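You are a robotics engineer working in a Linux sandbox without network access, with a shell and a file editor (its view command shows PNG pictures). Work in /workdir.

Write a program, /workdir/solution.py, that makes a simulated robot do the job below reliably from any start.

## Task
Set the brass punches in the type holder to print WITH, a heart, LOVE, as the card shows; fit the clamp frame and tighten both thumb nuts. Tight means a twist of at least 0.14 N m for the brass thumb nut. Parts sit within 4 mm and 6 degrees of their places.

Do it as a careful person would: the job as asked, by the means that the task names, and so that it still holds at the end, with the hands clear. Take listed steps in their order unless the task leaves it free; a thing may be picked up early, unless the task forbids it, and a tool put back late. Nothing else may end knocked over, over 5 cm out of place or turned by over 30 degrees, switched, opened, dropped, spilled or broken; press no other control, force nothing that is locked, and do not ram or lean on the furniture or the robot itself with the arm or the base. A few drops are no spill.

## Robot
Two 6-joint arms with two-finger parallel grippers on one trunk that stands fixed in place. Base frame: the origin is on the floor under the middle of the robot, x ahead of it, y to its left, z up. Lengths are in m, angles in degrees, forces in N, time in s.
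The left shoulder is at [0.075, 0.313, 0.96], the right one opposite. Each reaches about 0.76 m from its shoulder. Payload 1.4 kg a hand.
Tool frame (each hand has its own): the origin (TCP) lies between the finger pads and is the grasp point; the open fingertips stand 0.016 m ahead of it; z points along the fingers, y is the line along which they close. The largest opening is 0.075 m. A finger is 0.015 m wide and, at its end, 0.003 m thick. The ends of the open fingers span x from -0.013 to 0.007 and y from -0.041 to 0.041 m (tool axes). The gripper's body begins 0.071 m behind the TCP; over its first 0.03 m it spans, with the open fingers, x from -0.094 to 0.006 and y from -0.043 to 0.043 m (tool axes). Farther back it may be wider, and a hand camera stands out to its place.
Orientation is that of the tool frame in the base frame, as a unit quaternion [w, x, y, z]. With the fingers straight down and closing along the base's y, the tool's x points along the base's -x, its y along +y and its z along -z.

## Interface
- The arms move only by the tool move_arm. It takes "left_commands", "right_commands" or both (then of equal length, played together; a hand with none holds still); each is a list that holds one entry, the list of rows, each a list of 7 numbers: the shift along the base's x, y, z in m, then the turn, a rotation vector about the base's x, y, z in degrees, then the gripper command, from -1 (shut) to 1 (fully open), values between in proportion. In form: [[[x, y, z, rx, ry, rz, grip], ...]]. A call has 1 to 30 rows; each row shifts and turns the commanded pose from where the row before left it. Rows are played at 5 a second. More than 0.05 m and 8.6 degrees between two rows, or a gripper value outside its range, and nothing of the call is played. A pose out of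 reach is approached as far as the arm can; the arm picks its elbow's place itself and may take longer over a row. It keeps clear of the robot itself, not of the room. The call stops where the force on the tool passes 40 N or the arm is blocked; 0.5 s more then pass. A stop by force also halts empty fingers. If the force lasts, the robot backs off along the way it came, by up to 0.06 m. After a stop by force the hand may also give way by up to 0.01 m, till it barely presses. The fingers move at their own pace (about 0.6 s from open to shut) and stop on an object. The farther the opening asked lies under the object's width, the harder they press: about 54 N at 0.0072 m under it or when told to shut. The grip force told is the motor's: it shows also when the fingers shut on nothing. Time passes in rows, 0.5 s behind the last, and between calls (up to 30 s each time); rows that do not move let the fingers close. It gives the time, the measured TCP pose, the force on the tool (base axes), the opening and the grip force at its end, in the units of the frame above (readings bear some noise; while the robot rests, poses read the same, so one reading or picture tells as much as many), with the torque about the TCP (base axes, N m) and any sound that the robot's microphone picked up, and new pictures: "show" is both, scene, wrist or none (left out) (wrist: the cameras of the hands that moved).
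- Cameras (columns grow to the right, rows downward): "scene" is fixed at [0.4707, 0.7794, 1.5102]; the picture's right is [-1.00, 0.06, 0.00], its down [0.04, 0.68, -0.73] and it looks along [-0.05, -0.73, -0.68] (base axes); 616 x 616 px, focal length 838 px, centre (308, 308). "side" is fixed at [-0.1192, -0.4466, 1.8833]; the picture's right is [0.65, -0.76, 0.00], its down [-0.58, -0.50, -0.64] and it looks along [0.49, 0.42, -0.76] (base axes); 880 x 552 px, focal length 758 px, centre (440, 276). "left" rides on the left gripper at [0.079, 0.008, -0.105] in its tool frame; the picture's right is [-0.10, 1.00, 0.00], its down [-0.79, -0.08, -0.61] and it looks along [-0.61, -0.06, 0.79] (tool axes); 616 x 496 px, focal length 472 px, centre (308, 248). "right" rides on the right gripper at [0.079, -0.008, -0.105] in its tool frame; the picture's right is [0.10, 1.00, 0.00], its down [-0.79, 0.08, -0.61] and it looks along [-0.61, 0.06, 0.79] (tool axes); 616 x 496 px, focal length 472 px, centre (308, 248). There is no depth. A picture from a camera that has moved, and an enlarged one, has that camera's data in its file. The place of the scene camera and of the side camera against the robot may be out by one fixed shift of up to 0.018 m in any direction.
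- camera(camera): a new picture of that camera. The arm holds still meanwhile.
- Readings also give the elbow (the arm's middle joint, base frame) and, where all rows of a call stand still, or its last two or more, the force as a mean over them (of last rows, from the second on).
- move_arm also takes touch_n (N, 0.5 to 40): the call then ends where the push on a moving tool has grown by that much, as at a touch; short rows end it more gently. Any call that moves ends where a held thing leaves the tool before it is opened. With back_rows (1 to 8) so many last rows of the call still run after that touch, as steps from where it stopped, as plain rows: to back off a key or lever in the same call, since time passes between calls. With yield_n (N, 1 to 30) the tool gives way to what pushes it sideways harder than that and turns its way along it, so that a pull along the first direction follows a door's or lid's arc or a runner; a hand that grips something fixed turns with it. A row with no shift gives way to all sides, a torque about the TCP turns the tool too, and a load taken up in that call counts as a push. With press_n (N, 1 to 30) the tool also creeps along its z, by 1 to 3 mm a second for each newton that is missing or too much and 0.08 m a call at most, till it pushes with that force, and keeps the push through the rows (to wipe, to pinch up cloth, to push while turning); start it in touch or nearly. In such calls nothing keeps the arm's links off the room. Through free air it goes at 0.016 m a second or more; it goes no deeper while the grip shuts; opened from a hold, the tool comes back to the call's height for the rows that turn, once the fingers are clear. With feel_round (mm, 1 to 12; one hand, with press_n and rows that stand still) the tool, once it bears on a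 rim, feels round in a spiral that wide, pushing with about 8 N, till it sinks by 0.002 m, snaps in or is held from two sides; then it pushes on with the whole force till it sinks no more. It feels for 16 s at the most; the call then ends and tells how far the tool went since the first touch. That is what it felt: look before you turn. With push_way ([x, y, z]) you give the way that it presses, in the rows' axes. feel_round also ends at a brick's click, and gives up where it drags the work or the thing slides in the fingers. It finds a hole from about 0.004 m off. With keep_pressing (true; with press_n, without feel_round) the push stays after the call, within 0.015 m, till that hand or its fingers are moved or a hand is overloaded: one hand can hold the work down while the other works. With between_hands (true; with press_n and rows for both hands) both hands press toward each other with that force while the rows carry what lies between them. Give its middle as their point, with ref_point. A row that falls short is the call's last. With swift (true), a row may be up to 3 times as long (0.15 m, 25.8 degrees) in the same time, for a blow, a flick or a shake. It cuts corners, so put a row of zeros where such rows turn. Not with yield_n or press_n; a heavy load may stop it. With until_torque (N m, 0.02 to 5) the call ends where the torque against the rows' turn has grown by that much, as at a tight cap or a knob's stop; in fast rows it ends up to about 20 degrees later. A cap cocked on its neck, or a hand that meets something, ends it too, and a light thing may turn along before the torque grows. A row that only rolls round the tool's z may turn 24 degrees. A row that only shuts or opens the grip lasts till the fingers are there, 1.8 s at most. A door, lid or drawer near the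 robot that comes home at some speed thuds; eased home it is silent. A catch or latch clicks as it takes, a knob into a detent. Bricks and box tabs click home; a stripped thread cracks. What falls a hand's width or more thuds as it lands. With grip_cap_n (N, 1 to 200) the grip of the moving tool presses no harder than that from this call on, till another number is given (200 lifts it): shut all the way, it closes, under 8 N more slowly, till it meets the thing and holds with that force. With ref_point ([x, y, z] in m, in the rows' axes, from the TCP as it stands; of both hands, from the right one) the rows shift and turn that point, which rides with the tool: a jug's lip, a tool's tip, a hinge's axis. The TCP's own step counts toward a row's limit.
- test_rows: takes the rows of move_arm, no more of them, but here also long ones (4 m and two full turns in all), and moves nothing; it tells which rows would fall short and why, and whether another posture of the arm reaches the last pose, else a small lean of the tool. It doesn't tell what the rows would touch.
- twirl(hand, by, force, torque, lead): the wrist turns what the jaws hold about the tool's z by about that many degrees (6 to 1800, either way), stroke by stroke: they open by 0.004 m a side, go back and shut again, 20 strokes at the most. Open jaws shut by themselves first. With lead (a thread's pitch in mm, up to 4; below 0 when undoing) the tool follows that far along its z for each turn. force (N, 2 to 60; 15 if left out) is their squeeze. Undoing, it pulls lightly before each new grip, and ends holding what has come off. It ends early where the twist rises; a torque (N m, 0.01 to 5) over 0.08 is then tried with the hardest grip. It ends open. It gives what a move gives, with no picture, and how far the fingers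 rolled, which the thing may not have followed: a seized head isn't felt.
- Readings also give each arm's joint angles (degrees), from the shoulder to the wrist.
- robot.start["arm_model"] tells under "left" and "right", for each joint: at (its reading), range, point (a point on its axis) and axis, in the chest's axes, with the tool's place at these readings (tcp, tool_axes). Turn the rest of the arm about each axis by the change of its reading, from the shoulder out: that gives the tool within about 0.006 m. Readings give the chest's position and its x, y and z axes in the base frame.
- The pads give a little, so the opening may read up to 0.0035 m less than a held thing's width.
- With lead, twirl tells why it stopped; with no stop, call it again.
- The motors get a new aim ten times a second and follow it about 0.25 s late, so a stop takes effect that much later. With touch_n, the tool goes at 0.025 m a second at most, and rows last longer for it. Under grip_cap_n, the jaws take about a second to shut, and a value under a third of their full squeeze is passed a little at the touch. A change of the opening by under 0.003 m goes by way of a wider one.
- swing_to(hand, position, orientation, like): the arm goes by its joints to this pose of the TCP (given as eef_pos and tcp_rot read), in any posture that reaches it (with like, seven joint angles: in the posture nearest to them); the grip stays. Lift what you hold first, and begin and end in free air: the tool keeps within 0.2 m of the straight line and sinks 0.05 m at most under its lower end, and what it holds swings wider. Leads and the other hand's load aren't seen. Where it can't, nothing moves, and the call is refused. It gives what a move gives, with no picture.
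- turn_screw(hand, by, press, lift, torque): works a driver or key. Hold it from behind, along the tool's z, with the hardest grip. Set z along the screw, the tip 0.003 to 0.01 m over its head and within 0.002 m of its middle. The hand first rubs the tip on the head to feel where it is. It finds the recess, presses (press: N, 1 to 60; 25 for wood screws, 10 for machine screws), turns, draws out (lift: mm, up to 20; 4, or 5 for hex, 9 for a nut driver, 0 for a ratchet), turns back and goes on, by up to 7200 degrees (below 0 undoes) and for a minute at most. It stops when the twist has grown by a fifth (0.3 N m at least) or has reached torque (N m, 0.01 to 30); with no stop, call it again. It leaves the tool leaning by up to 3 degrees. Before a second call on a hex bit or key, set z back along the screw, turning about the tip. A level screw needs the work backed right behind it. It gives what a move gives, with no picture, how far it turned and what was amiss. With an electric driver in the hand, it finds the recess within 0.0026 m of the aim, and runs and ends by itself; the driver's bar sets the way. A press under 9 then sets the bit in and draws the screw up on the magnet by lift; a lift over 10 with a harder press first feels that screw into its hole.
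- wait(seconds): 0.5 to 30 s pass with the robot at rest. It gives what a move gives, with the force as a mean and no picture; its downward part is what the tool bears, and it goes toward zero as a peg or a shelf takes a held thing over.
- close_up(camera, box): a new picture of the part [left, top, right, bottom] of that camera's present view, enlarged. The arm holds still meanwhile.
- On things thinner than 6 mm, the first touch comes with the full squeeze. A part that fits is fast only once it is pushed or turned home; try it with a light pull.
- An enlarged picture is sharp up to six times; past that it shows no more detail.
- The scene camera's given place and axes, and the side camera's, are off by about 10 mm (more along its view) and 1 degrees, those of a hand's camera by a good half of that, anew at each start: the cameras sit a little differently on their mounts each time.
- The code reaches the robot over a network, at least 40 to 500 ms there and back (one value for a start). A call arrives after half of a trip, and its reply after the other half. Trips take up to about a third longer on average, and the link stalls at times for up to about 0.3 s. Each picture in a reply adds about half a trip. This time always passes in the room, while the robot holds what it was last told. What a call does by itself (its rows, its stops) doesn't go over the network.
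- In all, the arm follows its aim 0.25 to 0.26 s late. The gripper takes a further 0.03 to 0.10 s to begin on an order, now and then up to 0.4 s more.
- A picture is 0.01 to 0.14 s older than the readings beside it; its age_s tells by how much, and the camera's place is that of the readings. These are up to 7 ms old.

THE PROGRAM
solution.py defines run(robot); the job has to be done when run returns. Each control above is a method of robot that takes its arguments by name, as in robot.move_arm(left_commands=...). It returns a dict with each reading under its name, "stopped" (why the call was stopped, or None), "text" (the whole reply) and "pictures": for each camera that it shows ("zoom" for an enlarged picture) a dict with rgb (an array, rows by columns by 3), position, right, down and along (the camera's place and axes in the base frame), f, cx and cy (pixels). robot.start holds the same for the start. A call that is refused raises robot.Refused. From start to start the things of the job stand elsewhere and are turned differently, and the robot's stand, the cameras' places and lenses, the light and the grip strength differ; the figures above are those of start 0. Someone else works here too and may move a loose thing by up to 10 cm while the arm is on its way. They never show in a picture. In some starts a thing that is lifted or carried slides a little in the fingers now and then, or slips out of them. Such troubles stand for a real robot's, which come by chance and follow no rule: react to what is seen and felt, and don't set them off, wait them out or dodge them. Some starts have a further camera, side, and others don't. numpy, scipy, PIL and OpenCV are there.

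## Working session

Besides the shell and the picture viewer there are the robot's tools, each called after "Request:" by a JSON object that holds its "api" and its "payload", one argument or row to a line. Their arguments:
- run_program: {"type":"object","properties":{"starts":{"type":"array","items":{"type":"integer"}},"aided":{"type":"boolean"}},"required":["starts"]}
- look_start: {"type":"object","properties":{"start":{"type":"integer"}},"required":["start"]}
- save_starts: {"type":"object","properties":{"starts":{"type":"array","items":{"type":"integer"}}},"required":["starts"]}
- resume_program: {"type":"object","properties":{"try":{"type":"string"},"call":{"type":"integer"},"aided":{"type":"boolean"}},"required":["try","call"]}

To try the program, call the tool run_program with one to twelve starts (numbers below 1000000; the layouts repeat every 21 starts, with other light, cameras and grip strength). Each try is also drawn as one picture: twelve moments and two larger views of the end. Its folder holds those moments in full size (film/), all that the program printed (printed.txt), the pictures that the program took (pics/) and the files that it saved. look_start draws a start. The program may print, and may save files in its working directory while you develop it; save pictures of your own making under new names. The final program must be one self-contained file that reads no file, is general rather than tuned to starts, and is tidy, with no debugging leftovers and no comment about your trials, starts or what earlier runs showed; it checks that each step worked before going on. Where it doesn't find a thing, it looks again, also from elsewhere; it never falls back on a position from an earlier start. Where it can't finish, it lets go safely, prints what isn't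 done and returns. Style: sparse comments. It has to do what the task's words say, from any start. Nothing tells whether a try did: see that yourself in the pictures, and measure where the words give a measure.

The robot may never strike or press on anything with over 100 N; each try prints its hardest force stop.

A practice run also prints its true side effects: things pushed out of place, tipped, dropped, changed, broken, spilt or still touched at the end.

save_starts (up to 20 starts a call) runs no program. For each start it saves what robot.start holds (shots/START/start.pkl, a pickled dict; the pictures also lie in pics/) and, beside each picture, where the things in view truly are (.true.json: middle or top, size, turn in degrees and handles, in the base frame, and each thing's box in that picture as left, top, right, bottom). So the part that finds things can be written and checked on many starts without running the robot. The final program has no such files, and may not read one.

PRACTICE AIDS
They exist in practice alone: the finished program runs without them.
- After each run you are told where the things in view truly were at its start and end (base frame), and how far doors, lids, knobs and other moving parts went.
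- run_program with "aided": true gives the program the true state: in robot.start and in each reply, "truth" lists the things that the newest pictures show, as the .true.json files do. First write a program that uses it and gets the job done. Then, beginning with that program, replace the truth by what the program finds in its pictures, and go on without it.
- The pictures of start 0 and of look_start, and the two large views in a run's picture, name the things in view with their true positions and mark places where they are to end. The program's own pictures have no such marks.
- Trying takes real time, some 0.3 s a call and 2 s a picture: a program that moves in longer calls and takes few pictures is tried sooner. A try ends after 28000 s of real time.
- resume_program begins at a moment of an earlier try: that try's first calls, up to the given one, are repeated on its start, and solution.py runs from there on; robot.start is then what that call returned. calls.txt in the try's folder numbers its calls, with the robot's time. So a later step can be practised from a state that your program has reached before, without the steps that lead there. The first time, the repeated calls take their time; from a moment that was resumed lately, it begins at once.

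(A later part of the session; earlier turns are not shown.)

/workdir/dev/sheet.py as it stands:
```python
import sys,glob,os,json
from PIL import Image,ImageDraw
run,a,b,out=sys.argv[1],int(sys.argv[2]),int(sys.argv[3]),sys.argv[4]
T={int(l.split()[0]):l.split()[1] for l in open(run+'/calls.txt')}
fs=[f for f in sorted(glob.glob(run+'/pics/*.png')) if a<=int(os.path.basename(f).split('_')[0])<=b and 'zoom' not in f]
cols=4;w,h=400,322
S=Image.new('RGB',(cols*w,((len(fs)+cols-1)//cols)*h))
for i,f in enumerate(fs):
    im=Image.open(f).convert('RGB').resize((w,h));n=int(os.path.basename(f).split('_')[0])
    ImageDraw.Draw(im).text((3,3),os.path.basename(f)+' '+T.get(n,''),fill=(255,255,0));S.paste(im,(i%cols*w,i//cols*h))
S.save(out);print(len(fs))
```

```bash
cd /workdir && cat src/g_plan.py
```

```text
# ---------------------------------------------------------------- grasps

HOVER, SHUT = 0.04, 0.004
GRASP = [("pick", float, (4, 4)), ("hold", float, (4, 4)), ("width", float), ("cost", float), ("kind", int)]
TIP = A([(6, 0, 16), (-4.5, 0, 16)]) * MM
PAD = A([p for p in grid(np.arange(-27, 6.1, 1.5), [0], np.arange(-8, 16.1, 1.5)) if p[0] > 0.95 * p[2] - 20]) * MM
OUTPOSTS = np.r_[grid([-4, 6], [-18, 18], [16]), grid([-31, -12], [-23, 23], [-12]),
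                 grid([-94, -43], [-43, 0, 43], [-61]), grid([62, 96], [-24, 0, 24], [-87, -125])] * MM


def tips_at(x, y, z, yaw, lean=0.0):
    """The tool with its tips over a place (in mm), their lower corner at that height."""
    T = tool_at((0, 0, 0), yaw, lean)
    corners = apply(T, TIP)
    return pose(A([x, y, z]) * MM - [*corners.mean(0)[:2], corners[:, 2].min()]) @ T


PUSHERS = A([tips_at(0, 0, 2.5, yaw, lean) for yaw, lean in grid(range(0, 360, 30), [-24, 0, 18, 30, 42])])


def pad_grasps(frame, leans, heights, half, low, high):
    """Tools that close along a frame's y, their leans, and the points of their pads that lie on a face there."""
    choices = grid(leans, np.arange(-9, 10, 3) * MM, heights * MM)
    tools = tool_at(np.c_[choices[:, 1], 0 * choices[:, 1], choices[:, 2]], 0, choices[:, 0]) @ shift(-MM, 0, -0.011)
    x, _, z = np.moveaxis(apply(tools, PAD), -1, 0)
    area = 2.25 * ((abs(x) < half) & (z > low) & (z < high)).sum(1)
    return frame @ tools, choices[:, 0], 0.4 * ramp(area, 150, 40) + 8 * abs(choices[:, 1]), area > 40


def punch_grasps(shape):
    """By the flanks or the sides of its body, or, for one that lies, from end to end."""
    a, grasps = width_of(shape) / 2, []
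    for yaw, half, width in ((0, a, 0.018), (180, a, 0.018), (90, 0.009, 2 * a), (270, 0.009, 2 * a)):
        tools, leans, costs, firm = pad_grasps(turn(Z, yaw), np.arange(-174, 181, 6), np.arange(2.5, 24, 3),
                                               half, 0, 0.022)
        x, _, z = np.moveaxis(apply(tools, PAD), -1, 0)
        firm &= ~((abs(x) < half + 0.0015) & (z < 0.008)).any(1) | (yaw % 180 > 0)
        grasps += [(tools[k], tools[k], width, costs[k], 1000 * yaw + leans[k]) for k in np.flatnonzero(firm)]
    for yaw, half, depth in ((0, a, 0.007), (180, a, 0.007), (90, 0.007, a), (270, 0.007, a)):
        tools, leans, costs, firm = pad_grasps(shift(z=0.012) @ turn(Z, yaw) @ turn(X, 90), np.arange(-42, 43, 6),
                                               np.arange(-8.5, 3, 2), half, -depth, depth)
        grasps += [(tools[k], tools[k], 0.024, costs[k] + 0.2, 1000 * (yaw + 1) + leans[k])
                   for k in np.flatnonzero(firm)]
    return grasps


def nut_grasps():
    """Across its knurl: from above, or from any side for one that has tipped over."""
    grasps, over = [], shift(z=0.011) @ turn(X, 180)
    for yaw in range(0, 360, 20):
        grasps += [(tips_at(0, 0, 2.2, yaw, lean),) * 2 + (0.0218, 0, 1000 * yaw + lean) for lean in range(-24, 43, 12)]
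        grasps += [(over @ tips_at(0, 0, 2, yaw, lean),) * 2 + (0.0218, 0, 1000 * yaw + 400 + lean)
                   for lean in (0, 24, 36, 42, 48, 54)]
        tools, leans, costs, firm = pad_grasps(turn(Z, yaw), np.r_[-132:-47:6, 48:133:6], np.arange(3.5, 10, 3),
                                               0.005, 0.002, 0.011)
        grasps += [(tools[k], tools[k], 0.0218, costs[k], 1000 * yaw + leans[k]) for k in np.flatnonzero(firm)]
    return grasps


def holder_grasps():
    """Over its whole width, or by its nearer wall with the hand leaning outward."""
    grasps = []
    for kind, (yaw, lean) in enumerate(grid([0, 180], [-24, -12, 0, 12, 24, 36])):
        grasps.append((tips_at(0, 0, 3, yaw, lean),) * 2 + (0.048, 0, kind))
        for slant in range(0, 36, 5):
            at = shift(0, -0.0185, 0.0116 - 0.007 * np.sin(np.radians(slant)))
            grasps.append((at @ turn(X, slant) @ tips_at(0, 0, 0, yaw, lean), tips_at(0, -18.7, 10.5, yaw, lean),
                           0.0105, 0.4 + abs(lean) / 40 + slant / 100, 100 + kind))
    return grasps


def frame_grasps():
    """Across its width: with the tips past its lower face, or, if it lies flat, only with their ends."""
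    grasps = []
    for x, yaw, lean in grid([-24, 0, 24], [0, 180], range(-24, 43, 6)):
        for slant, z, cost in ((0, -2, 0), (5, -0.5, 0.25), (9, -0.5, 0.45), (0, 1.6, 0.6 + abs(x) / 60)):
            tool = shift(0, 0.022, z * MM) @ turn(X, slant) @ tips_at(x if yaw else -x, -22, 0, yaw, lean)
            grasps.append((tool, tool, 0.044, cost + (24 - x) / 120, len(grasps)))
    return grasps


@functools.lru_cache(None)
def grasps_of(shape):
    if shape.kind is HOLDER:
        grasps = holder_grasps()
    elif shape.kind is FRAME:
        grasps = frame_grasps()
    elif shape is NUT:
        grasps = nut_grasps()
    else:
        grasps = punch_grasps(shape)
    return np.rec.array(grasps, GRASP)


@functools.lru_cache(None)
def fitting_grasps(shape):
    """Upright grasps for the holder; a punch juts out past the fingers toward its neighbour."""
    if shape is NUT:
        return grasps_of(NUT)[grasps_of(NUT).hold[:, 2, 2] < -0.999]
    tool = tips_at(width_of(shape) / 2 / MM - 8.2, 0, 9.5, 180)
    flips = (0, 180) if shape in [PUNCHES[k] for k in "IHO"] else (0,)
    return np.rec.array([(turn(Z, flip) @ tool,) * 2 + (0.018, 0, -1 - flip) for flip in flips], GRASP)


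def slanted(thing, grasps, angles):
    """The same grasps, also taken askew: the thing turns as the fingers shut."""
    sets = [grasps.copy() for _ in angles]
    for each, angle in zip(sets, angles):
        each.pick = inv(thing.T) @ about(thing.middle, turn(Z, angle)) @ thing.T @ grasps.pick
        each.cost += abs(angle) / 25
    return np.concatenate(sets).view(np.recarray)


def grounded(shape, T, floor=TABLE):
    T = T.copy()
    T[..., 2, 3] += floor - apply(T, shape.corners)[..., 2].min(-1)
    return T


def clears_table(poses):
    corners = np.r_[TIP, A([(-94, 0, -61), (96, 0, -87), (96, 0, -125), (0, -43, -61), (0, 43, -61)]) * MM]
    return (apply(poses, corners)[..., 2] - A([1.5, 1.5, 6, 8, 8, 6, 6]) * MM).min(-1) > TABLE


def strain(arm, poses):
    """The cost of holding the hand so: endless beyond reach or in the table."""
    margin = np.minimum(arm.reach(poses), arm.reach(poses @ shift(z=-HOVER)))
    cost = 0.3 * ramp(margin, 14, 0) + 0.15 * ((180 - tilt(poses)) / 45) ** 2 + 0.4 * arm.stretch(poses) ** 2
    return np.where((margin > 0.5) & clears_table(poses), cost, np.inf)


# ---------------------------------------------------------------- plans

Plan = collections.namedtuple("Plan", "cost arm grasp spread release")


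def pushing(cost, arm, tool, push):
    return Plan(cost, arm, np.rec.array([(tool, tool, SHUT, 0, 0)], GRASP)[0], SHUT, push)


class Planner:
    def __init__(self, world):
        self.world, self.bench = world, None
        self.failures = collections.Counter()

    def crowding(self, thing, tool, width, spread, least=0.0012):
        """The cost of what stands near the hand as it comes to a pose and shuts."""
        way = A([tool @ shift(z=-back) for back in (0, 0.012, 0.025, HOVER)])
        P = np.r_[apply(way, gripper(round(spread / MM)).skin).reshape(-1, 3),
                  apply(tool, gripper(round(width / MM)).skin)]
        room = self.world.room(P, [thing], 0.008).min()
        return 0.6 * ramp(room, 0.007, 0) ** 2 if room > least and P[:, 2].min() > TABLE - 0.002 + least else np.inf

    def approach(self, thing, grasp, T):
        """The cost of a grasp among the neighbours, and the opening to come with."""
        body = thing.shape.solids[-1] if small(thing) else A([[0, 0, 0]])
        span = max(grasp.width, 2 * abs(apply(inv(grasp.pick), body)[:, 1]).max() * small(thing))
        return min((self.crowding(thing, T @ grasp.pick, grasp.width, span + gap) + cost, span + gap)
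                   for gap, cost in ((0.012, 0), (0.007, 0.2)))

    def holds(self, arm, thing, grasps):
        """The best usable grasp of each kind, best first."""
        costs, best, tries = grasps.cost + strain(arm, thing.T @ grasps.pick), {}, collections.Counter()
        for k in np.argsort(costs)[:np.isfinite(costs).sum()]:
            kind = grasps.kind[k]
            if tries[kind] < 10 and costs[k] < best.get(kind, [np.inf])[0] - 0.05:
                tries[kind] += 1
                cost, spread = self.approach(thing, grasps[k], thing.T)
                if costs[k] + cost < best.get(kind, [np.inf])[0]:
                    best[kind] = Plan(costs[k] + cost, arm, grasps[k], spread, None)
        plans = [p._replace(cost=p.cost + self.failures[thing, arm, p.grasp.kind]) for p in best.values()]
        return sorted(plans, key=lambda p: p.cost)

    def spots(self, thing):
        """Free places on the table and their costs."""
        world = self.world
        P = grid(np.arange(0.25, 0.68, 0.011), np.arange(-0.6, 0.5, 0.011), [TABLE + 0.003])
        room = np.min([world.room(P, [thing], 0.05), world.lookup(world.to_clutter, P) - 0.005,
                       world.lookup(world.to_edge, P) + 0.006, self.bench.distance(P) - 0.006], 0)
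        cost = 0.5 * ramp(room, 0.045, 0.02) + 0.6 * norm(P - place(self.bench.T), axis=1)
        return P[room > 0.026], cost[room > 0.026]

    def prospects(self, thing, poses):
        """About how many moves a thing will still need from each of some poses that are alike in tilt."""
        arms = self.world.arms
        if tilt(poses[0]) > 45:
            grasps = grasps_of(thing.shape)
            upright = np.any([clears_table(self.rocked(thing, flat(0, 0), grasps, share) @ grasps.hold)
                              for share in (-1, 1)], 0)
            grasps = grasps[upright & clears_table(poses[0] @ grasps.hold)]
            holds = grasps.hold[np.unique(grasps.kind, return_index=True)[1]]
            return np.min([3.2 + self.awkward(thing, arm, poses @ G) for arm in arms.values() for G in holds] +
                          [4.5 + 2 * poses[:, 0, 3]], 0)
        flips = (0,) if thing.named or thing.shape is NUT else (0, 180)
        beyond = np.maximum(norm((place(poses) - SHOULDER["right"])[:, :2], axis=1) - 0.45, 0)
        holds = fitting_grasps(thing.shape).hold[::1 + 3 * (thing.shape is NUT)]
        return np.mean([np.min([self.awkward(thing, arms["right"], poses @ turn(Z, flip) @ G) for G in holds] +
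                               [1.2 + 2 * beyond], 0) for flip in flips], 0)

    def awkward(self, thing, arm, tools):
        """Strain, and a rough measure of crowding, for many poses of the hand."""
        costs = strain(arm, tools)
        usable = np.isfinite(costs)
        if usable.any():
            room = self.world.room(apply(tools[usable], OUTPOSTS), [thing], 0.01).min(-1)
            costs[usable] += np.where(room > 0.003, 0.3 * ramp(room, 0.01, 0.003), np.inf)
        return costs

    @staticmethod
    def rocked(thing, poses, grasps, share):
        """Poses tipped about the closing axis by a share of the angle from which the thing surely falls back."""
        axis = grasps.hold[..., :3, 1]
        half_base = np.where(abs(axis[..., 1]) > 0.5, width_of(thing.shape) / 2, 0.013)
        limit = 0.66 * np.degrees(np.arctan(half_base / 0.0103))
        return grounded(thing.shape, poses @ pose(R=rot(share * limit[..., None] * axis)))

    def shuttle(self, thing):
        """The best move of a small thing to a place from which it is easier to fit."""
        spots, costs = self.spots(thing)
        if not len(spots):
            return None
        order = np.argsort(costs)
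        handy = order[norm((spots[order] - SHOULDER["right"])[:, :2], axis=1) < 0.51]
        keep = np.unique(np.r_[order[:25], order[::len(order) // 40 + 1], handy[:15], handy[::len(handy) // 40 + 1]])
        yaws = np.arange(0, 360, 15)
        upright = (pose(spots[keep])[:, None] @ turn(Z, yaws)).reshape(-1, 4, 4)
        faces, options = [upright], []
        lying = [pose(R=thing.T[:3, :3])] * int(tilt(thing.T) > 65)
        if tilt(thing.T) > 135:
            lying = turn(X, 90) @ turn(Z, np.arange(10, 360, 60)) if thing.shape is NUT else turn(X, [104, -104])
        faces += [upright @ face @ pose(-thing.shape.middle) for face in lying]
        holds = [plan for arm in self.world.arms.values() for plan in self.holds(
            arm, thing, slanted(thing, grasps_of(thing.shape), (0, -12, 12, -24, 24) if thing.shape.glyph else (0,)))]
        for landings in (grounded(thing.shape, face) for face in faces):
            values = self.prospects(thing, landings) + np.repeat(costs[keep], len(yaws))
            shares = A([0, -0.5, 0.5, -0.75, 0.75, -1, 1] if tilt(thing.T) - tilt(landings[0]) > 45 else [0.0])
            shares *= 0.45 if tilt(landings[0]) > 45 else 1
            for plan, share in ((plan, share) for plan in holds for share in shares):
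                if clears_table(self.rocked(thing, landings[0], plan.grasp, share) @ plan.grasp.hold):
                    poses = self.rocked(thing, landings, plan.grasp, share)
                    totals = plan.cost + values + strain(plan.arm, poses @ plan.grasp.hold) + 0.3 * share ** 2
                    options += [plan._replace(cost=totals[k], release=poses[k]) for k in np.argsort(totals)[:80:2]]
        return self.cheapest(thing, options)

    def nudge(self, thing):
        """The best push with shut fingers, for a thing that cannot be gripped where it lies."""
        world, options = self.world, []
        foot = thing.middle * [1, 1, 0] + apply(thing.T, thing.shape.corners)[:, 2].min() * Z
        but = [thing] + [t for t in world.things if t.distance(foot - 0.002 * Z) < 0]
        for way, arm in itertools.product(circle(0, 1, 0, 24), world.arms.values()):
            track = thing.middle + np.outer(np.linspace(0, 0.036, 7), way)
            room, bare = world.room(track, but), world.lookup(np.minimum(world.to_edge, world.to_clutter), track)
            if room.min() > min(room[0], 0.016) - 0.002 and bare.min() > min(bare[0], 0.03) - 0.003:
                tools, push = pose(foot - 0.025 * way) @ PUSHERS, pose(0.043 * way)
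                far = max(norm((track[-1] - SHOULDER[arm.side])[:2]) - 0.5, 0)
                costs = strain(arm, tools) + strain(arm, push @ tools) + 20 * far - 30 * room[-1]
                options += [(cost, arm, tool, push) for cost, tool in zip(costs, tools) if np.isfinite(cost)]
        for cost, arm, tool, push in sorted(options, key=lambda option: option[0]):
            stages = (None, tool), (thing, pose(place(push) / 2) @ tool), (thing, push @ tool)
            if all(np.isfinite(self.crowding(touched, T, SHUT, SHUT)) for touched, T in stages):
                return pushing(cost, arm, inv(thing.T) @ tool, push)
        return None

    def shove(self, frame, holder):
        """The best push from within its window, for a frame that leaves the fingers no room beside the holder."""
        side = np.sign(apply(inv(frame.T), holder.middle)[1])
        push, options = pose(-0.019 * side * unit(frame.T[:3, 1] * [1, 1, 0])), []
        for (yaw, slant), arm in itertools.product(grid([0, 180], range(-15, 31, 5)), self.world.arms.values()):
            tool = shift(z=-0.002) @ turn(X, slant) @ tips_at(0, 0, 0, yaw)
            cost = strain(arm, A([frame.T, push @ frame.T]) @ tool).sum() + abs(slant) / 60
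            options.append(pushing(cost + self.crowding(frame, frame.T @ tool, SHUT, SHUT), arm, tool, push))
        return min((plan for plan in options if np.isfinite(plan.cost)), key=lambda plan: plan.cost, default=None)

    def cheapest(self, thing, options):
        best = None
        for plan in sorted(options, key=lambda p: p.cost)[:1500]:
            if plan.cost >= (best.cost - 0.03 if best else np.inf):
                break
            width = plan.grasp.width
            cost = plan.cost + self.crowding(thing, plan.release @ plan.grasp.hold, width, width + 0.01)
            if cost < (best.cost if best else np.inf):
                best = plan._replace(cost=cost)
        return best

    def transfers(self, thing, goals):
        """For each goal of a large thing the cost of the best way to bring it there, and those ways."""
        holds = [plan for arm in self.world.arms.values() for plan in self.holds(arm, thing, grasps_of(thing.shape))]
        costs = [plan.cost + strain(plan.arm, goals @ plan.grasp.hold) for plan in holds]
        return holds, A(costs).reshape(len(holds), len(goals))

    def transfer(self, thing, goal):
        holds, costs = self.transfers(thing, goal[None])
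        return self.cheapest(thing, [plan._replace(cost=cost, release=goal) for plan, (cost,) in zip(holds, costs)])

    def in_the_way(self, poses, margin=0.028):
        """The loose small things, and which of them a holder at each pose would crowd."""
        loose = [t for t in self.world.map.things if small(t)]
        local = apply(inv(poses), A([t.middle for t in loose]).reshape(-1, 3))
        return loose, norm(np.maximum(abs(local[..., :2]) - [0.113, 0.024], 0), axis=-1) < margin

    def choose_bench(self):
        """Picks the place where the holder is worked on: in upright reach of the right hand."""
        world, holder, frame = self.world, self.world.holder, self.world.get(FRAME)
        choices = grid(np.arange(0.26, 0.56, 0.006), np.arange(-0.56, 0.05, 0.012), range(-114, -65, 6))
        poses = np.r_[[holder.T], pose(np.c_[choices[:, :2], np.full(len(choices), TABLE)]) @ turn(Z, choices[:, 2])]
        cost = abs(heading(poses[:, :3, 0]) + 90) / 120 - poses[:, 1, 3]
        cost[0] = -1 - holder.T[1, 3] if holder.floor else np.inf
        for x, yaw in ((-62, 180), (62, 180), *grid([-STUD, STUD], [90, 30, 150])):
            tools = poses @ tips_at(x, 0, 20, 0) @ turn(Z, -yaw)
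            cost += strain(world.arms["right"], tools) / 3
        keep = np.isfinite(cost)
        poses, cost = poses[keep], cost[keep]
        rim_points = apply(poses, dotted(rim(113, 24, 3), 12)[0])
        movable = [t for t in world.things if small(t) or t is holder]
        room = np.minimum(world.room(rim_points, movable, 0.04), world.lookup(world.to_clutter, rim_points)).min(1)
        edge = world.lookup(world.to_edge, rim_points * 0.8 + 0.2 * place(poses)[:, None]).min(1)
        sweep = apply(poses, np.concatenate([circle(x, 103, 98, 24) for x in (-STUD, STUD)]) * MM)
        cost += 1.5 * ramp(room, 0.025, 0.008) + 2 * ramp(room, 0.01, 0.004) + ramp(edge, 0.03, 0.005)
        cost += 0.7 * self.in_the_way(poses)[1].sum(1)
        cost += np.where((room > 0.004) & (edge > 0.006) & (world.room(sweep).min(1) > 0), 0, np.inf)
        order = np.argsort(cost)[:min(600, np.isfinite(cost).sum())]
        poses, cost = poses[order], cost[order]
        moved = norm(place(poses) - place(holder.T), axis=1) > 1e-6
        cost += moved * np.minimum(self.transfers(holder, poses)[1].min(0, initial=5), 5)
        if frame:
            cost += np.minimum(self.transfers(frame, poses @ shift(z=0.02))[1].min(0, initial=5), 5)
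        if not len(poses):
            raise Trouble("there is no room for the holder within reach")
        self.bench = Thing(HOLDER, poses[cost.argmin()])
        return cost.min()
```

```bash
cd /workdir && cat src/e_arm.py
```

```text
# ---------------------------------------------------------------- arms

class Trouble(Exception):
    pass


class Slipped(Trouble):
    pass


DEGREES = np.repeat([1, 180 / np.pi], 3)
STILL = np.zeros(6)
RISES = A([0, 7, 14, 22, 32, 45, 60, 80, 105, 135, 170]) * MM


class Arm:
    """Moves one hand between true poses."""

    def __init__(self, world, side):
        self.world, self.robot, self.map, self.side = world, world.robot, world.map, side
        self.held, self.in_hand, self.least, self.asked, self.read, self.ahead = None, None, 0.0, 0.075, None, STILL
        self.note(self.robot.start)
        self.given_mount = self.mount = inv(self.read) @ camera_of(self.robot.start["pictures"][side])
        outward = np.sign(SHOULDER[side][1])
        self.home = tool_at(SHOULDER[side] + [0.2, 0.1 * outward, 0.02], 25 * outward)

    def note(self, reply):
        turned = Rotation.from_quat(np.roll(reply[self.side + "_tcp_rot"], -1)).as_matrix()
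        before, self.read = self.read, pose(reply[self.side + "_eef_pos"], turned)
        self.opening, self.force = reply[self.side + "_opening"], A(reply[self.side + "_force"])
        self.world.clock = reply["t"]
        if before is not None:
            self.map.moved(self.side, joints(self.side, self.read) - joints(self.side, before))
        return reply

    @property
    def pose(self):
        return self.map.tool(self.side, self.read)

    def reach(self, T):
        return self.map.reach(self.side, T)

    def stretch(self, T):
        """From 0 to 1: the farther out the hand is, the less exactly it comes to rest."""
        return ramp(norm((place(T) - SHOULDER[self.side])[..., :2], axis=-1), 0.47, 0.65)

    def within_reach(self, poses, margin):
        """The poses, drawn toward the shoulder as far as is needed."""
        poses = np.array(poses)
        for _ in range(25):
            beyond = self.reach(poses) < margin
            poses[beyond, :2, 3] += 0.006 * unit(SHOULDER[self.side] - place(poses[beyond]))[:, :2]
            if not beyond.any():
                break
        return poses

    def play(self, rows, **options):
        """Plays rows, and keeps count of how far the commanded pose is ahead of the measured one."""
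        aim, grip = nudged(self.read, self.ahead), float(np.clip(self.asked / 0.0375 - 1, -1, 1))
        for first in range(0, len(rows), 30):
            part = rows[first:first + 30]
            commands = {self.side + "_commands": [[[*map(float, row), grip] for row in part]]}
            reply = self.note(self.robot.move_arm(**commands, **options))
            aim = functools.reduce(nudged, A(part) / DEGREES, aim)
            if reply["stopped"] or "out of reach" in reply["text"]:
                aim = self.read
            self.ahead = between(self.read, aim)
            if self.held and self.opening < self.least:
                raise Slipped("the %s hand lost what it held" % self.side)
            if reply["stopped"]:
                break
        return reply

    def follow(self, poses, step=0.045, spin=8.3, **options):
        rows, last = [], nudged(self.read, self.ahead)
        for T in poses:
            read = self.map.reading_for(self.side, T, self.read)
            d, last = between(last, read) * DEGREES, read
            count = int(max(norm(d[:3]) / step, norm(d[3:]) / spin)) + 1
            rows += [d / count] * count
        return self.play(rows + [STILL], **options, **({"swift": True} if spin > 8.5 else {}))

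    def go(self, T, step=0.012, within=8, tries=6):
        """A straight move, corrected till the hand is within some mm in its axes; tells whether nothing held it up."""
        for _ in range(tries):
            stopped = self.follow([T], step)["stopped"]
            off = between(self.pose, T)
            free = not stopped and norm(off[:3]) < 0.008
            swing = abs(off[5]) * (self.held.shape.radius if self.held else 0)
            if not free or (np.maximum(abs(off[:3] @ T[:3, :3]), swing * Y) < A(within) * MM).all():
                break
            self.ahead = STILL
        return free

    def push(self, *shifts, step=0.003):
        """Shifts the commanded pose, whatever the hand touches."""
        counts = (norm(shifts, axis=1) / step).astype(int) + 1
        return self.play([*np.repeat(np.c_[shifts, 0 * A(shifts)] / counts[:, None], counts, 0), STILL])

    def grip(self, opening):
        self.asked = opening
        return self.play([STILL])

    def raised(self, poses):
        """The poses of a way, lifted just clear of what stands on the table."""
        count, k = len(poses), np.arange(len(poses))
        levels = self.within_reach(pose(np.outer(RISES, Z))[:, None] @ poses, min(2, *self.reach(poses[[0, -1]])))
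        room = self.world.room_for_hand(levels, max(self.opening, self.asked), self.held, self.in_hand)
        near_ends = room[0, [0, -1]].min() + 0.1 * np.minimum(k, k[::-1]) / count - 0.002
        lack = np.maximum(np.minimum(0.011 if self.held else 0.02, near_ends) - room, 0)
        needed = (lack + 0.02 * RISES[:, None]).argmin(0)
        level = (needed - np.maximum(abs(k[:, None] - k) - 1, 0)).max(1)
        return np.r_[levels[level, k][int(level[0] == 0):count - (level[-1] == 0)], poses[-1:]]

    def hazard(self, poses):
        """How ill a load would fare along a way, were it to slip: it should be low and far from the table's edge."""
        world, P = self.world, place(poses @ self.in_hand)
        height = np.maximum(P[:, 2] - TABLE, 0.02)
        bare = world.lookup(np.minimum(world.to_edge, world.to_clutter), P)
        return (10 * height + 3 * np.exp(-bare / (height if small(self.held) else 0.02))).mean()

    def route(self, goal):
        start = self.pose
        q0, q1, line = joints(self.side, start), joints(self.side, goal), place(goal) - place(start)
        turns = abs(q1 - q0) / A([6.5] * 5 + [6.5 if self.held else 18])
        t = np.linspace(0, 1, 3 + int(max(*turns, norm(line) / (0.019 if self.held else 0.035))))[:, None]
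        poses = pose(place(start) + t * line, [chain(self.side, q)[2][:3, :3] for q in q0 + t * (q1 - q0)])
        poses[-1] = goal
        if not self.held or norm(line) < 0.08:
            return self.raised(poses)
        bulge = np.minimum(np.minimum(t, 1 - t), 0.1 / norm(line)) * np.cross(Z, line)
        ways = [(bend, self.raised(pose(bend * bulge) @ poses)) for bend in (0, 0.33, -0.33, 0.66, -0.66, 1, -1)]
        return min(ways, key=lambda way: self.hazard(way[1]) + 0.15 * abs(way[0]))[1]

    def sweep(self, goal):
        stopped = self.follow(self.route(goal), spin=8.3 if self.held else 24)["stopped"]
        self.ahead = STILL
        return not stopped

    def travel(self, goal):
        """Goes through free air, with the other hand out of the way."""
        for _ in range(3):
            for other in self.world.arms.values():
                if other is not self and norm(place(other.pose) - place(other.home)) > 0.06:
                    other.sweep(other.home)
            if self.sweep(goal):
                return
            self.go(shift(z=0.02) @ self.pose)
        raise Trouble("the %s arm is blocked" % self.side)
```

```bash
cd /workdir && python dev/sheet.py runs/043_start105 195 232 /tmp/s105.png && python dev/sheet.py runs/043_start63 260 314 /tmp/s63.png; cat src/f_world.py
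```

```text
6
7
# ---------------------------------------------------------------- finding and keeping track of things

# height over the table, headings, and the support and colour that a fit needs
LARGE = {BOARD: (0, range(-45, 136, 4), 0.65, 0.8), FRAME: (0.012, range(-130, -49, 3), 0.62, 0.58),
         HOLDER: (0, range(-130, -49, 3), 0.52, 0.55), CARD: (0, range(-120, -59, 4), 0.52, 0.25)}
ASTRAY = {STRAY_FRAME: (0.005, range(-180, 0, 3), 0.66, 0.6), HOLDER: (0.008, range(-130, -49, 3), 0.72, 0.25)}
LOOKOUTS = (40, 0.36, 22), (12, 0.36, 25), (-12, 0.34, 25), (-5, 0.26, 0), (40, 0.27, 0)
LOOSE, RESTING = np.repeat([0.004, 0.15], 3), A([0.05, 0.05, 0.002, 0.02, 0.02, 0.2])
PINCHED, ROCKING = A([[0.003, 0.001, 0.002, 0.002, 0.1, 0.005], [0.003, 0.003, 0.003, 0.003, 0.05, 0.03]])
CELL, CORNER, CELLS = 0.005, A([0.2, -0.7]), (281, 131)


def gap_between(shape, T0, T1):
    return norm(apply(T0, shape.corners) - apply(T1, shape.corners), axis=1).max()


def small(thing):
    return thing.shape.radius < 0.03


def landed(shape, T, points):
    """The pose in which a flat-bottomed shape comes to rest if it falls onto the table and some points."""
    base, half = flat(*T[:2, 3], heading(T[:3, 0])), shape.corners.max(0)[:2]
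    P = apply(inv(base), points)
    faces = ConvexHull(np.r_[P[(abs(P[:, :2]) < half).all(1)], grid(*np.outer(half, [-1, 1]), [0, -0.01])]).equations
    top = max(faces[faces[:, 2] > 0.3], key=lambda face: face[3] / face[2], default=np.r_[Z, 0])
    return base @ pose(-top[3] * top[:3], rot(np.degrees(np.arccos(min(top[2], 1))) * unit(np.cross(Z, top[:3]))))


class World:
    def __init__(self, robot):
        self.robot, self.map, self.clock = robot, Map(), 0.0
        self.arms = {side: Arm(self, side) for side in SHOULDER}
        self.white, self.dull, self.fitted, self.falls = {}, collections.defaultdict(list), {}, {}
        self.base, self.rest, self.surveys = HOLDER, None, 0
        self.to_edge = self.to_clutter = np.ones(CELLS, np.float32)

    @property
    def holder(self):
        return self.get(HOLDER)

    @property
    def clamped(self):
        return self.base is CLAMPED_HOLDER

    @property
    def things(self):
        """What lies loose, the frame's rest, and the parts that ride on the holder."""
        holder = self.holder
        for part, seat in self.fitted.items() if holder else ():
            part.T = holder.T @ seat
        return self.map.things + [self.rest] * bool(self.rest) + list(self.fitted) * bool(holder)

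    def get(self, shape):
        return next((t for t in self.map.things if t.shape.kind is shape and (t.named or not small(t))), None)

    def complete(self):
        return all(map(self.get, LARGE)) and sum(map(small, self.map.things)) >= len(PUNCHES) + 2

    def aim(self, lens):
        """Gives a lens the best present estimate of its pose."""
        lens.things, arm = self.things, self.arms.get(lens.name)
        if not arm:
            lens.camera = nudged(lens.given, self.map.of("scene"))
            return lens
        tool = self.map.tool(arm.side, lens.given @ inv(arm.given_mount))
        lens.camera = tool @ pose(R=rot(np.degrees(self.map.of(arm.side)[CAMERA_TURN]))) @ arm.mount
        lens.hand = Thing(gripper(round(lens.opening / MM, 1)), tool)
        if arm.held:
            arm.held.T = tool @ arm.in_hand
            lens.things = self.things + [arm.held]
        return lens

    def view(self, camera, whole=None, around=None, half=0.05):
        if whole is None:
            picture = self.robot.camera(camera=camera)["pictures"][camera]
        else:
            reach_px = whole.size / whole.size[0] * np.clip(half * whole.scale(around), 52, 300)
            middle = np.clip(whole.project(around), reach_px, whole.size - reach_px)
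            box = [int(c) for c in (*(middle - reach_px), *(middle + reach_px))]
            picture = self.robot.close_up(camera=camera, box=box)["pictures"]["zoom"]
        view = View(picture, self.white.setdefault(camera, table_white(np.asarray(picture["rgb"]))))
        view.name, view.given = camera, view.camera
        if camera in self.arms:
            view.opening = self.arms[camera].opening
            view.mask -= view.outline([self.aim(view).hand], int(0.008 * view.f))
        return self.aim(view)

    def calibrate(self, arm):
        """Finds where the fingertips are for the hand's camera; the brightest of several pictures shows them best."""
        inward, brightest, fits = -np.sign(SHOULDER[arm.side][1]), 0, []
        for azimuth, lean in ((25, 0), (5, 5), (15, -10), (35, 15), (-10, 0), (20, 25)):
            arm.travel(self.lookout(arm, inward * azimuth, 0.33, lean))
            picture = self.robot.camera(camera=arm.side)["pictures"][arm.side]
            brightest = np.maximum(brightest, np.asarray(picture["rgb"]))
            self.white[arm.side] = table_white(brightest)
            view = View(dict(picture, rgb=brightest), self.white[arm.side])
            view.camera = arm.given_mount
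            fits.append(find_fingers(view, round(arm.opening / MM, 1)))
            if len(fits) > 1 and fits[-1].support > 0.93:
                break
        arm.mount = inv(best_of(fits).T) @ arm.given_mount

    def lookout(self, arm, azimuth, radius, lean, height=0.97):
        return tool_at(SHOULDER[arm.side] * [1, 1, 0] + rot(azimuth * Z) @ [radius, 0, height], azimuth, lean)

    def record(self, view, thing, fit):
        thing.named |= fit.letter > 0.85
        if thing.shape is NUT:
            fit.T = fit.T @ turn(Z, heading((inv(fit.T) @ thing.T)[:3, 0]))
        self.map.observe(view, thing, fit)
        board, holder = self.get(BOARD), self.holder
        floors = [TABLE]
        if small(thing) and holder and holder.distance(place(thing.T) * [1, 1, 0] + (TABLE + 0.004) * Z) < 0:
            floors = [TABLE + POCKET_FLOOR * MM] * (thing.shape is not NUT)
        elif small(thing) and (not board or board.distance(thing.middle * [1, 1, 0] + TABLE * Z) < 0.01):
            floors = []
        if not small(thing) and thing.floor:
            self.map.settle(thing, thing.floor, np.inf)
        elif floors:
            self.map.settle(thing, floors[0])
        for twin in [t for t in self.map.things if small(t) and small(thing) and t is not thing]:
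            if thing.distance(twin.middle) < 0 and twin.distance(thing.middle) < 0:
                self.map.remove(twin)
        if thing.shape is FRAME:
            self.rest = Thing(REST, thing.T @ shift(z=-0.012))
        self.aim(view)

    def track(self, view, thing, least=0.0):
        """Fits a known thing again near its place; tells whether it is there."""
        if thing not in self.map.things:
            return False
        radius = np.clip(2.5 * self.map.doubt(view, thing) + 0.005, 0.008, 0.06)
        spin = 2 if not small(thing) else 8
        poses = [about(thing.middle, turn(Z, k * spin)) @ thing.T for k in (0, 1, -1, 2, -2)]
        steady = thing.floor or thing.shape is HOLDER
        freedom = np.repeat([0.05, 0.2], 3) if small(thing) else self.map.freedom(view, thing.T, steady)
        fit = refit(view, thing.shape, poses, radius, thing, freedom)
        if small(thing):
            fit = (either_way_up if thing.shape is NUT else polished)(view, fit, thing)
            facing = thing.shape.faces(apply(inv(fit.T), view.eye)) and fit.letter
            good = believable(fit) and (not facing or fit.letter > 0.85)
        else:
            good = fit.support > max(least, LARGE[thing.shape.kind][2] - 0.05) and fit.share > 0.1
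        if good:
            self.record(view, thing, fit)
        return good

    def measure(self, view, thing, nudges=(), freedom=LOOSE, axes=np.eye(3)):
        """The pose of a held or fitted part as the view shows it, or None."""
        fits = []
        for T in by_letter(view, thing.shape, thing.T, thing) + [thing.T, *nudges]:
            fits.append(Fit(view, thing.shape, T, but=thing, freedom=freedom, axes=axes))
            if fits[-1].support > 0.68 + 0.07 * small(thing) and (fits[-1].letter > 0.9 or not thing.shape.glyph):
                break
        fit = best_of(fits)
        surprise = 0.12 * (gap_between(thing.shape, fit.T, thing.T) > 0.004)
        return fit.T if fit.support > surprise + (0.4 if fit.letter > 0.85 else 0.55) else None

    def seek_missing(self, view):
        for shape in [BOARD, FRAME] * (not self.clamped) + [self.base] + [CARD] * (view.name != "scene"):
            if not self.get(shape.kind):
                self.seek_large(view, shape)
        for shape in [HOLDER] * (self.base is HOLDER) + [STRAY_FRAME] * (not self.clamped):
            if self.surveys and view.name != "scene" and not self.get(shape.kind):
                self.seek_fallen(view, shape) or self.seek_large(view, shape, astray=True)

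    def note_fall(self, shape, T):
        points = [apply(t.T, P) for t in self.things for P in (t.shape.corners, t.shape.dots[0])]
        self.falls[shape.kind] = flat(*T[:2, 3], heading(T[:3, 0])), np.concatenate(points + [np.zeros((0, 3))])

    def seek_fallen(self, view, shape):
        """Looks for a large thing where it slipped, leaning on what stood there; tells whether it is found."""
        T, points = self.falls.get(shape.kind, (None, None))
        if T is None or view.share(Thing(shape, landed(shape, T, points))) < 0.45:
            return False
        found = []
        for x, y in grid(range(-42, 43, 14), range(-45, 46, 6)) * MM:
            poses = [landed(shape, T @ shift(x, y) @ turn(Z, yaw), points) for yaw in range(-12, 13, 3)]
            found += search(view, [(shape, P) for P in poses], apply(poses[4], shape.middle), 0.006, 2 * MM)[:2]
        poses = [P for _, _, P in sorted(found, key=lambda f: -f[0])[:40]]
        for _ in range(2):
            fits = [Fit(view, shape, landed(shape, P, points), 0.004, freedom=RESTING) for P in poses]
            poses = [fit.T for fit in sorted(fits, key=lambda fit: -fit.score)[:8]]
        fit = best_of(fits)
        if fit.support < LARGE[shape.kind][2] or fit.share < 0.68:
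            return False
        self.record(view, Thing(shape, fit.T, None), fit)
        return True

    def seek_large(self, view, shape, astray=False):
        height, yaws, support, tint = ASTRAY[shape] if astray else LARGE[shape.kind]
        floor = None if astray else TABLE + height
        leans = [0 * X] + [-14 * X, 14 * X, -6 * Y, 6 * Y] * astray
        turned = lambda p: [flat(*p[:2], yaw, TABLE + height) @ pose(R=rot(lean)) for yaw in yaws for lean in leans]
        lookalikes = {HOLDER: [FRAME, BOARD], FRAME: [HOLDER] * astray}.get(shape.kind, [])
        mask, view.mask = view.mask, view.mask * (1 - view.outline(filter(None, map(self.get, lookalikes))))
        areas = [(A([0.55, 0]), 0.42)]
        if shape is CARD:
            middles = grid(np.arange(0.45, 0.76, 0.08), np.arange(-0.56, 0.6, 0.08), [TABLE + 0.05])
            found = [search(view, [(shape, T) for T in turned(p)[::2]], p, 0.045, 0.004)[0]
                     for p in middles[view.inside(middles, 30) & (view.scale(middles) > 1100)]]
            areas = [(place(T), 0.025) for _, _, T in sorted(found, key=lambda f: -f[0])[:2]]
        fits = [refit(view, shape, turned(p), radius, None, self.map.freedom(view, turned(p)[0], floor))
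                for p, radius in areas]
        view.mask = mask
        fits = [fit for fit in fits if fit.support > support and fit.tint > tint and fit.share > 0.6]
        if fits:
            self.record(view, self.get(shape.kind) or Thing(shape, best_of(fits).T, floor), best_of(fits))

    def study(self, view, wanted):
        """Accounts for the punches and nuts in a close view; gives those that are seen."""
        visible = [t for t in self.map.things if small(t) and wanted(t.middle) and view.share(t) > 0.6]
        seen = [t for t in sorted(visible, key=lambda t: norm(t.middle - view.eye)) if self.track(view, t)]
        missing, tried = [t for t in visible if t not in seen], []
        while True:
            view.things = [t for t in view.things if t not in missing]
            spots = [p for p in view.brass_spots(self.brassy(view.things)) if wanted(p) and
                     view.inside(p, 0.016 * view.scale(p)) and all(norm(p - q) > 0.006 for q in tried)]
            if not spots:
                break
            tried.append(spots[0])
            mask = view.mask
            view.mask = mask * (1 - view.outline(self.brassy(view.things)))
            fit = recognise(view, spots[0])
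            view.mask = mask
            if not believable(fit) or abs(fit.middle[2] - TABLE - 0.02) > 0.06:
                self.dull[view.name].append(spots[0])
                continue
            thing = (fit.letter > 0.85 and self.get(fit.shape)) or self.kin(view, fit, seen)
            missing = [t for t in missing if t is not thing]
            if thing.shape is not fit.shape:
                self.map.remove(thing)
                thing.shape, thing.named = fit.shape, False
            self.record(view, thing, fit)
            seen.append(thing)
        for thing in missing:
            if view.share(thing) > 0.85 and self.gone(view, thing):
                self.map.remove(thing)
        self.aim(view)
        return seen

    def kin(self, view, fit, seen):
        """The known thing that a fit most likely stands for, or else a new one."""
        alike = [t for t in self.map.things if t not in seen and small(t) and (t.shape is NUT) == (fit.shape is NUT)
                 and not (t.named and fit.letter > 0.85)
                 and norm(t.middle - fit.middle) < 0.015 + 2 * self.map.doubt(view, t)]
        return min(alike, key=lambda t: norm(t.middle - fit.middle), default=Thing(fit.shape, fit.T))

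    def gone(self, view, thing):
        return thing in self.map.things and self.map.doubt(view, thing) < 0.008 and self.colour_on(view, thing) < 0.25

    def brassy(self, things):
        rows = [Thing(FULL_ROW, t.T) for t in things if t.shape is self.base is not HOLDER]
        return rows + [t for t in things if small(t) or t.shape is CARD]

    @staticmethod
    def colour_on(view, thing):
        area = view.outline([thing]) * view.mask
        return (getattr(view, thing.shape.colour) * area).sum() / (area.sum() + 1)

    def scan(self, camera, focus=None, radius=0.06):
        """Brings the map up to date with what a camera shows, round a focus or everywhere."""
        view = self.view(camera)
        wanted = lambda p: focus is None or norm((p - focus)[:2]) < radius
        large = [t for t in map(self.get, LARGE) if t and (focus is None or t.distance(focus) < radius)
                 and view.share(t) > (0.12 if focus is not None and norm(t.middle - focus) < 0.01 else 0.25)]
        view.seen = [t for t in large if self.track(view, t, 0.76)]
        if focus is None:
            self.seek_missing(view)
        if focus is not None:
            close = [t for t in self.map.things if small(t) and wanted(t.middle) and view.share(t) > 0.6]
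            view.seen += [t for t in close if view.scale(t.middle) > 2200 and self.track(view, t)]
        zoomed = []
        while len(zoomed) < 12:
            doubtful = [t.middle for t in self.map.things if small(t) and t not in view.seen and view.share(t) > 0.7
                        and (focus is not None or self.colour_on(view, t) < 0.25 or self.map.doubt(view, t) > 0.006)]
            strange = [p for p in view.brass_spots(self.brassy(view.things)) if view.inside(p, 0.014 * view.scale(p))
                       and sum(norm(p - q) < 0.02 for q in self.dull[camera]) < 2 + self.surveys]
            places = [p for p in doubtful + strange if wanted(p) and view.scale(p) > 500 + 400 * (camera != "scene")
                      and all(norm(view.project(p) - q) > 0.025 * view.scale(p) for q in zoomed)]
            if not places:
                break
            zoomed.append(view.project(places[0]))
            view.seen += self.study(self.view(camera, view, places[0], 0.06), wanted)
            self.aim(view)
        for thing in (t for t in large if t not in view.seen):
            if self.track(view, thing):
                view.seen.append(thing)
            elif view.share(thing) > 0.7 and thing.shape in (self.base, FRAME):
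                self.seek_large(view, thing.shape)
        return view

    def survey(self, done=lambda: False):
        """Looks the table over with every camera, each time from slightly other places."""
        rng, views = np.random.default_rng(self.surveys), []
        for arm in self.arms.values():
            arm.travel(arm.home)
        views.append(self.scan("scene"))
        for side, inward in (("left", -1), ("right", 1)):
            for azimuth, radius, lean in LOOKOUTS:
                if done():
                    return views
                jitter = rng.uniform(-1, 1, 3) * [14, 0.03, 6] * (self.surveys > 0)
                self.arms[side].travel(self.lookout(self.arms[side], *A([inward * azimuth, radius, lean]) + jitter))
                views.append(self.scan(side))
        self.surveys += 1
        return views

    def brink(self, views, axis, across):
        """Where the table's top begins along x or y: at the last long step to a lighter shade before its things."""
        steps = min(t.middle[axis] for t in self.things) + np.arange(-0.2, 0.012, 0.002)
        P = grid(across, steps, [TABLE]).reshape(len(across), -1, 3)[..., [1 - axis, axis, 2]]
        rise, count = 0, 10
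        for view in (self.aim(view) for view in views if view.name in self.arms):
            clear = sample(view.mask * (1 - view.outline(self.things, 5)), view.project(P), cv2.BORDER_CONSTANT) > 0.99
            shade, clear = sample(np.log(view.light), view.project(P)), clear[:, 2:] & clear[:, :-2]
            rise += (np.clip(shade[:, 2:] - shade[:, :-2], 0, 0.1) * clear).sum(0)
            count += clear.sum(0)
        return steps[1:-1][rise / count > 0.035].max(initial=steps[0]) - 0.002

    def chart_table(self, views):
        """Maps the bare table: its edges, and the things on it that are no part of the job."""
        cells = np.dstack([*np.meshgrid(*(CORNER[k] + CELL * np.arange(CELLS[1 - k]) for k in (0, 1))),
                           np.full(CELLS, TABLE)])
        votes, weights = np.zeros((2, *CELLS), np.float32)
        for view in map(self.aim, views):
            clear = view.mask * (1 - view.outline(self.things, int(0.006 * view.f / (view.eye[2] - TABLE))))
            weight = sample(clear, view.project(cells), cv2.BORDER_CONSTANT) * (view.scale(cells) / 1000) ** 2
            votes += weight * sample(view.plain, view.project(cells))
            weights += weight
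        bare = cv2.morphologyEx(np.uint8(votes > 0.45 * weights), cv2.MORPH_OPEN, np.ones((3, 3)))
        for thing in self.things:
            bare |= thing.distance(cells * [1, 1, 0] + thing.middle[2] * Z) < (0.014 if small(thing) else 0.024)
        _, labels, stats, _ = cv2.connectedComponentsWithStats(bare)
        table = np.zeros(CELLS, np.uint8)
        cv2.fillConvexPoly(table, cv2.convexHull(cv2.findNonZero(np.uint8(labels == 1 + stats[1:, 4].argmax()))), 1)
        front = self.brink(views, 0, np.arange(-0.25, 0.35, 0.005))
        end = self.brink(views, 1, front + np.arange(0.015, 0.15, 0.003))
        inland = CELL * cv2.distanceTransform(np.pad(table, 1), cv2.DIST_L2, 5)[1:-1, 1:-1]
        self.to_edge = np.clip((cells[..., :2] - [front, end]).min(-1), 0, inland)
        clutter = cv2.morphologyEx(np.uint8((bare == 0) & (weights > 0) & (self.to_edge > 0.015)), cv2.MORPH_OPEN,
                                   np.ones((2, 2)))
        self.to_clutter = CELL * (cv2.distanceTransform(1 - clutter, cv2.DIST_L2, 5) - 1)

    @staticmethod
    def lookup(chart, P):
        i, j = np.moveaxis(((P[..., :2] - CORNER) / CELL).round().astype(int), -1, 0)
        return chart[np.clip(j, 0, CELLS[0] - 1), np.clip(i, 0, CELLS[1] - 1)]

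    def room(self, P, but=(), limit=0.03):
        """The distance from each point to the nearest thing, up to a limit."""
        room, low, high = np.full(P.shape[:-1], limit), P.reshape(-1, 3).min(0), P.reshape(-1, 3).max(0)
        for thing in self.things:
            middle, radius = thing.middle, thing.shape.radius + limit
            if thing not in but and norm(middle - np.clip(middle, low, high)) < radius:
                near = np.square(P - middle).sum(-1) < radius ** 2
                room[near] = np.minimum(room[near], thing.distance(P[near]) - 0.012 * (thing.shape is CARD))
        return room

    def room_for_hand(self, poses, opening, held=None, in_hand=None):
        skin = gripper(round(opening / MM)).skin
        if held:
            skin = np.r_[skin, apply(in_hand, held.shape.dots[0][::4])]
        P = apply(poses, skin)
        return np.minimum(self.room(P), P[..., 2] - TABLE).min(-1)
```

View /tmp/s105.png

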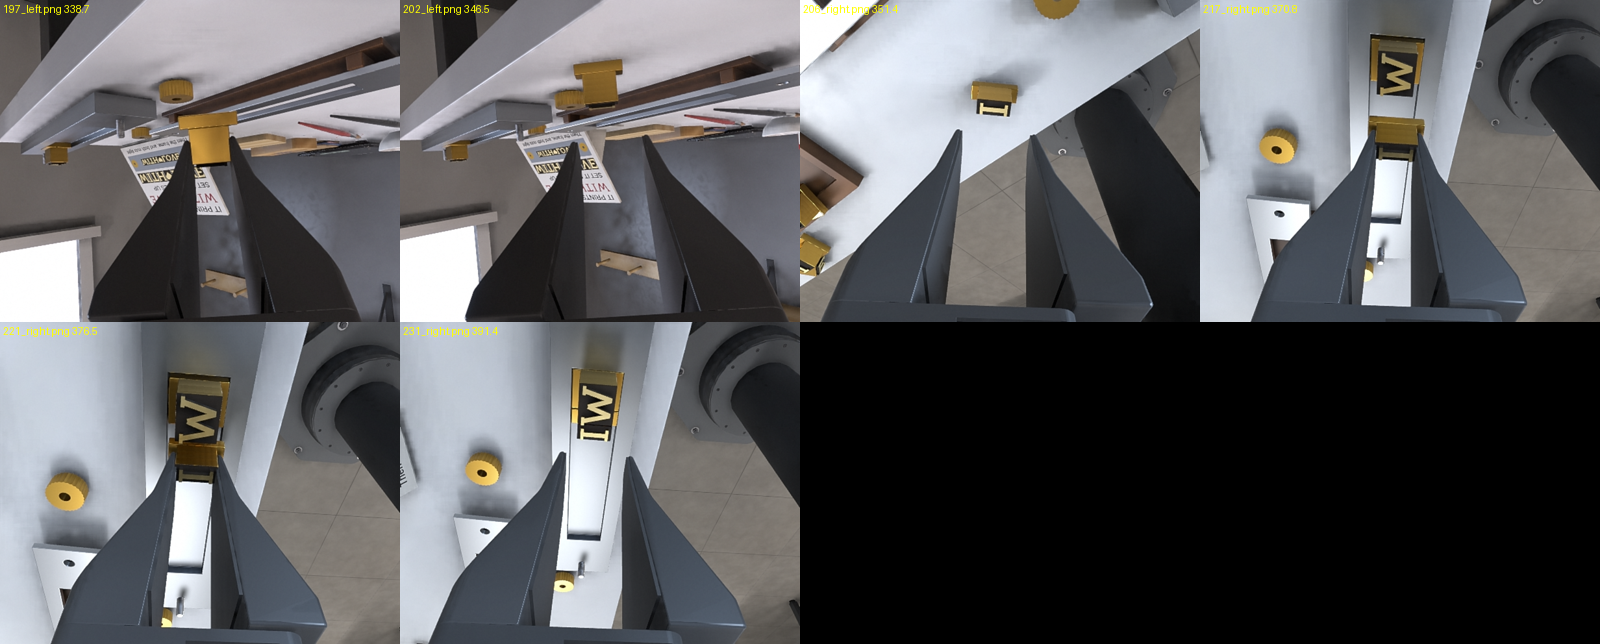

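View /tmp/s63.png

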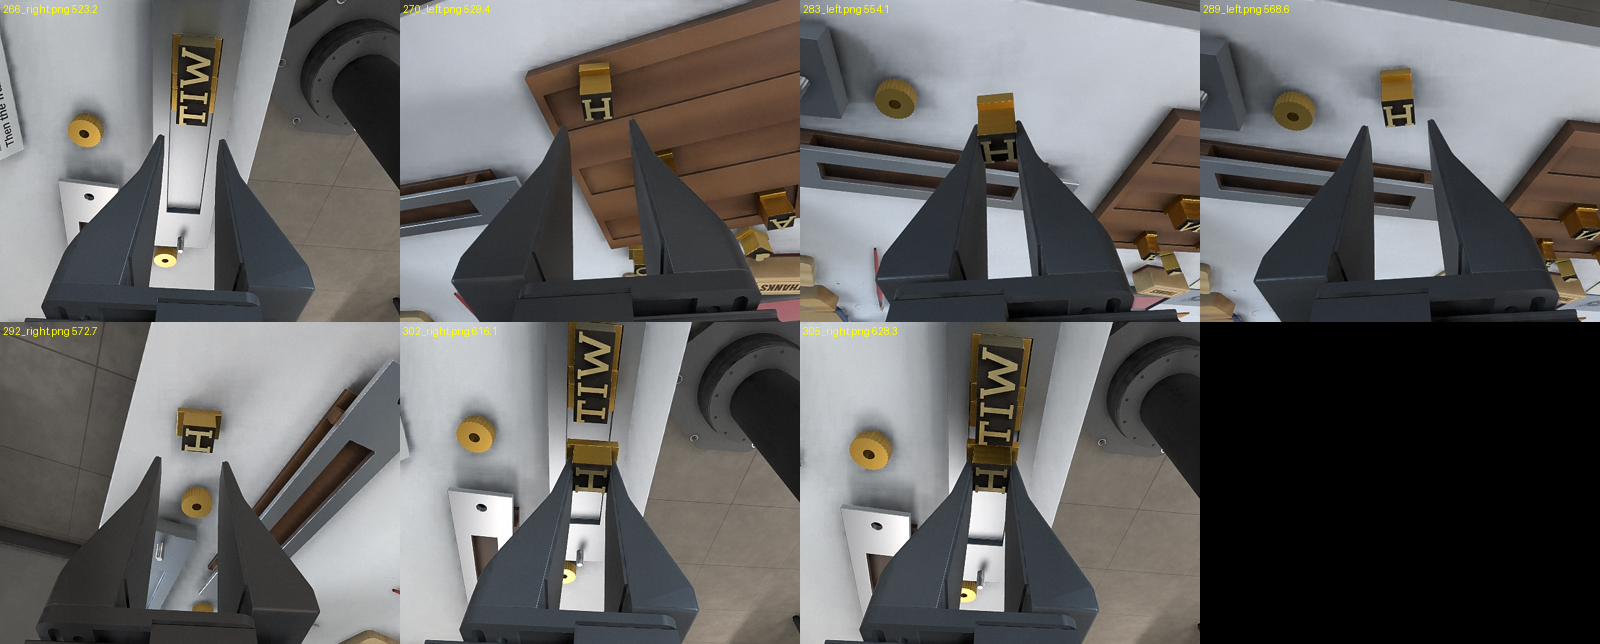

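```bash
cd /workdir && python dev/sheet.py runs/043_start105 232 272 /tmp/s105.png && python dev/sheet.py runs/043_start63 306 365 /tmp/s63.png; ls runs/043_start105/pics | grep png | awk -F_ '$1>225 && $1<280' | tr '\n' ' '; echo; ls runs/043_start63/pics | grep png | awk -F_ '$1>300 && $1<370' | tr '\n' ' '
```

```text
5
11
231_right.png 234_left.png 247_left.png 249_left.png 262_left.png 263_zoom.png 267_scene.png 268_zoom.png 269_zoom.png 270_zoom.png 271_zoom.png 273_left.png 275_left.png 276_zoom.png 277_zoom.png 279_left.png 
302_right.png 305_right.png 316_right.png 319_left.png 329_left.png 334_left.png 335_zoom.png 339_right.png 340_zoom.png 343_left.png 344_zoom.png 347_left.png 348_zoom.png 349_left.png 351_left.png 352_zoom.png 354_left.png 355_zoom.png 358_scene.png 359_zoom.png 360_zoom.png 361_zoom.png 362_zoom.png 363_zoom.png 364_zoom.png 365_zoom.png 367_left.png 368_zoom.png 
```

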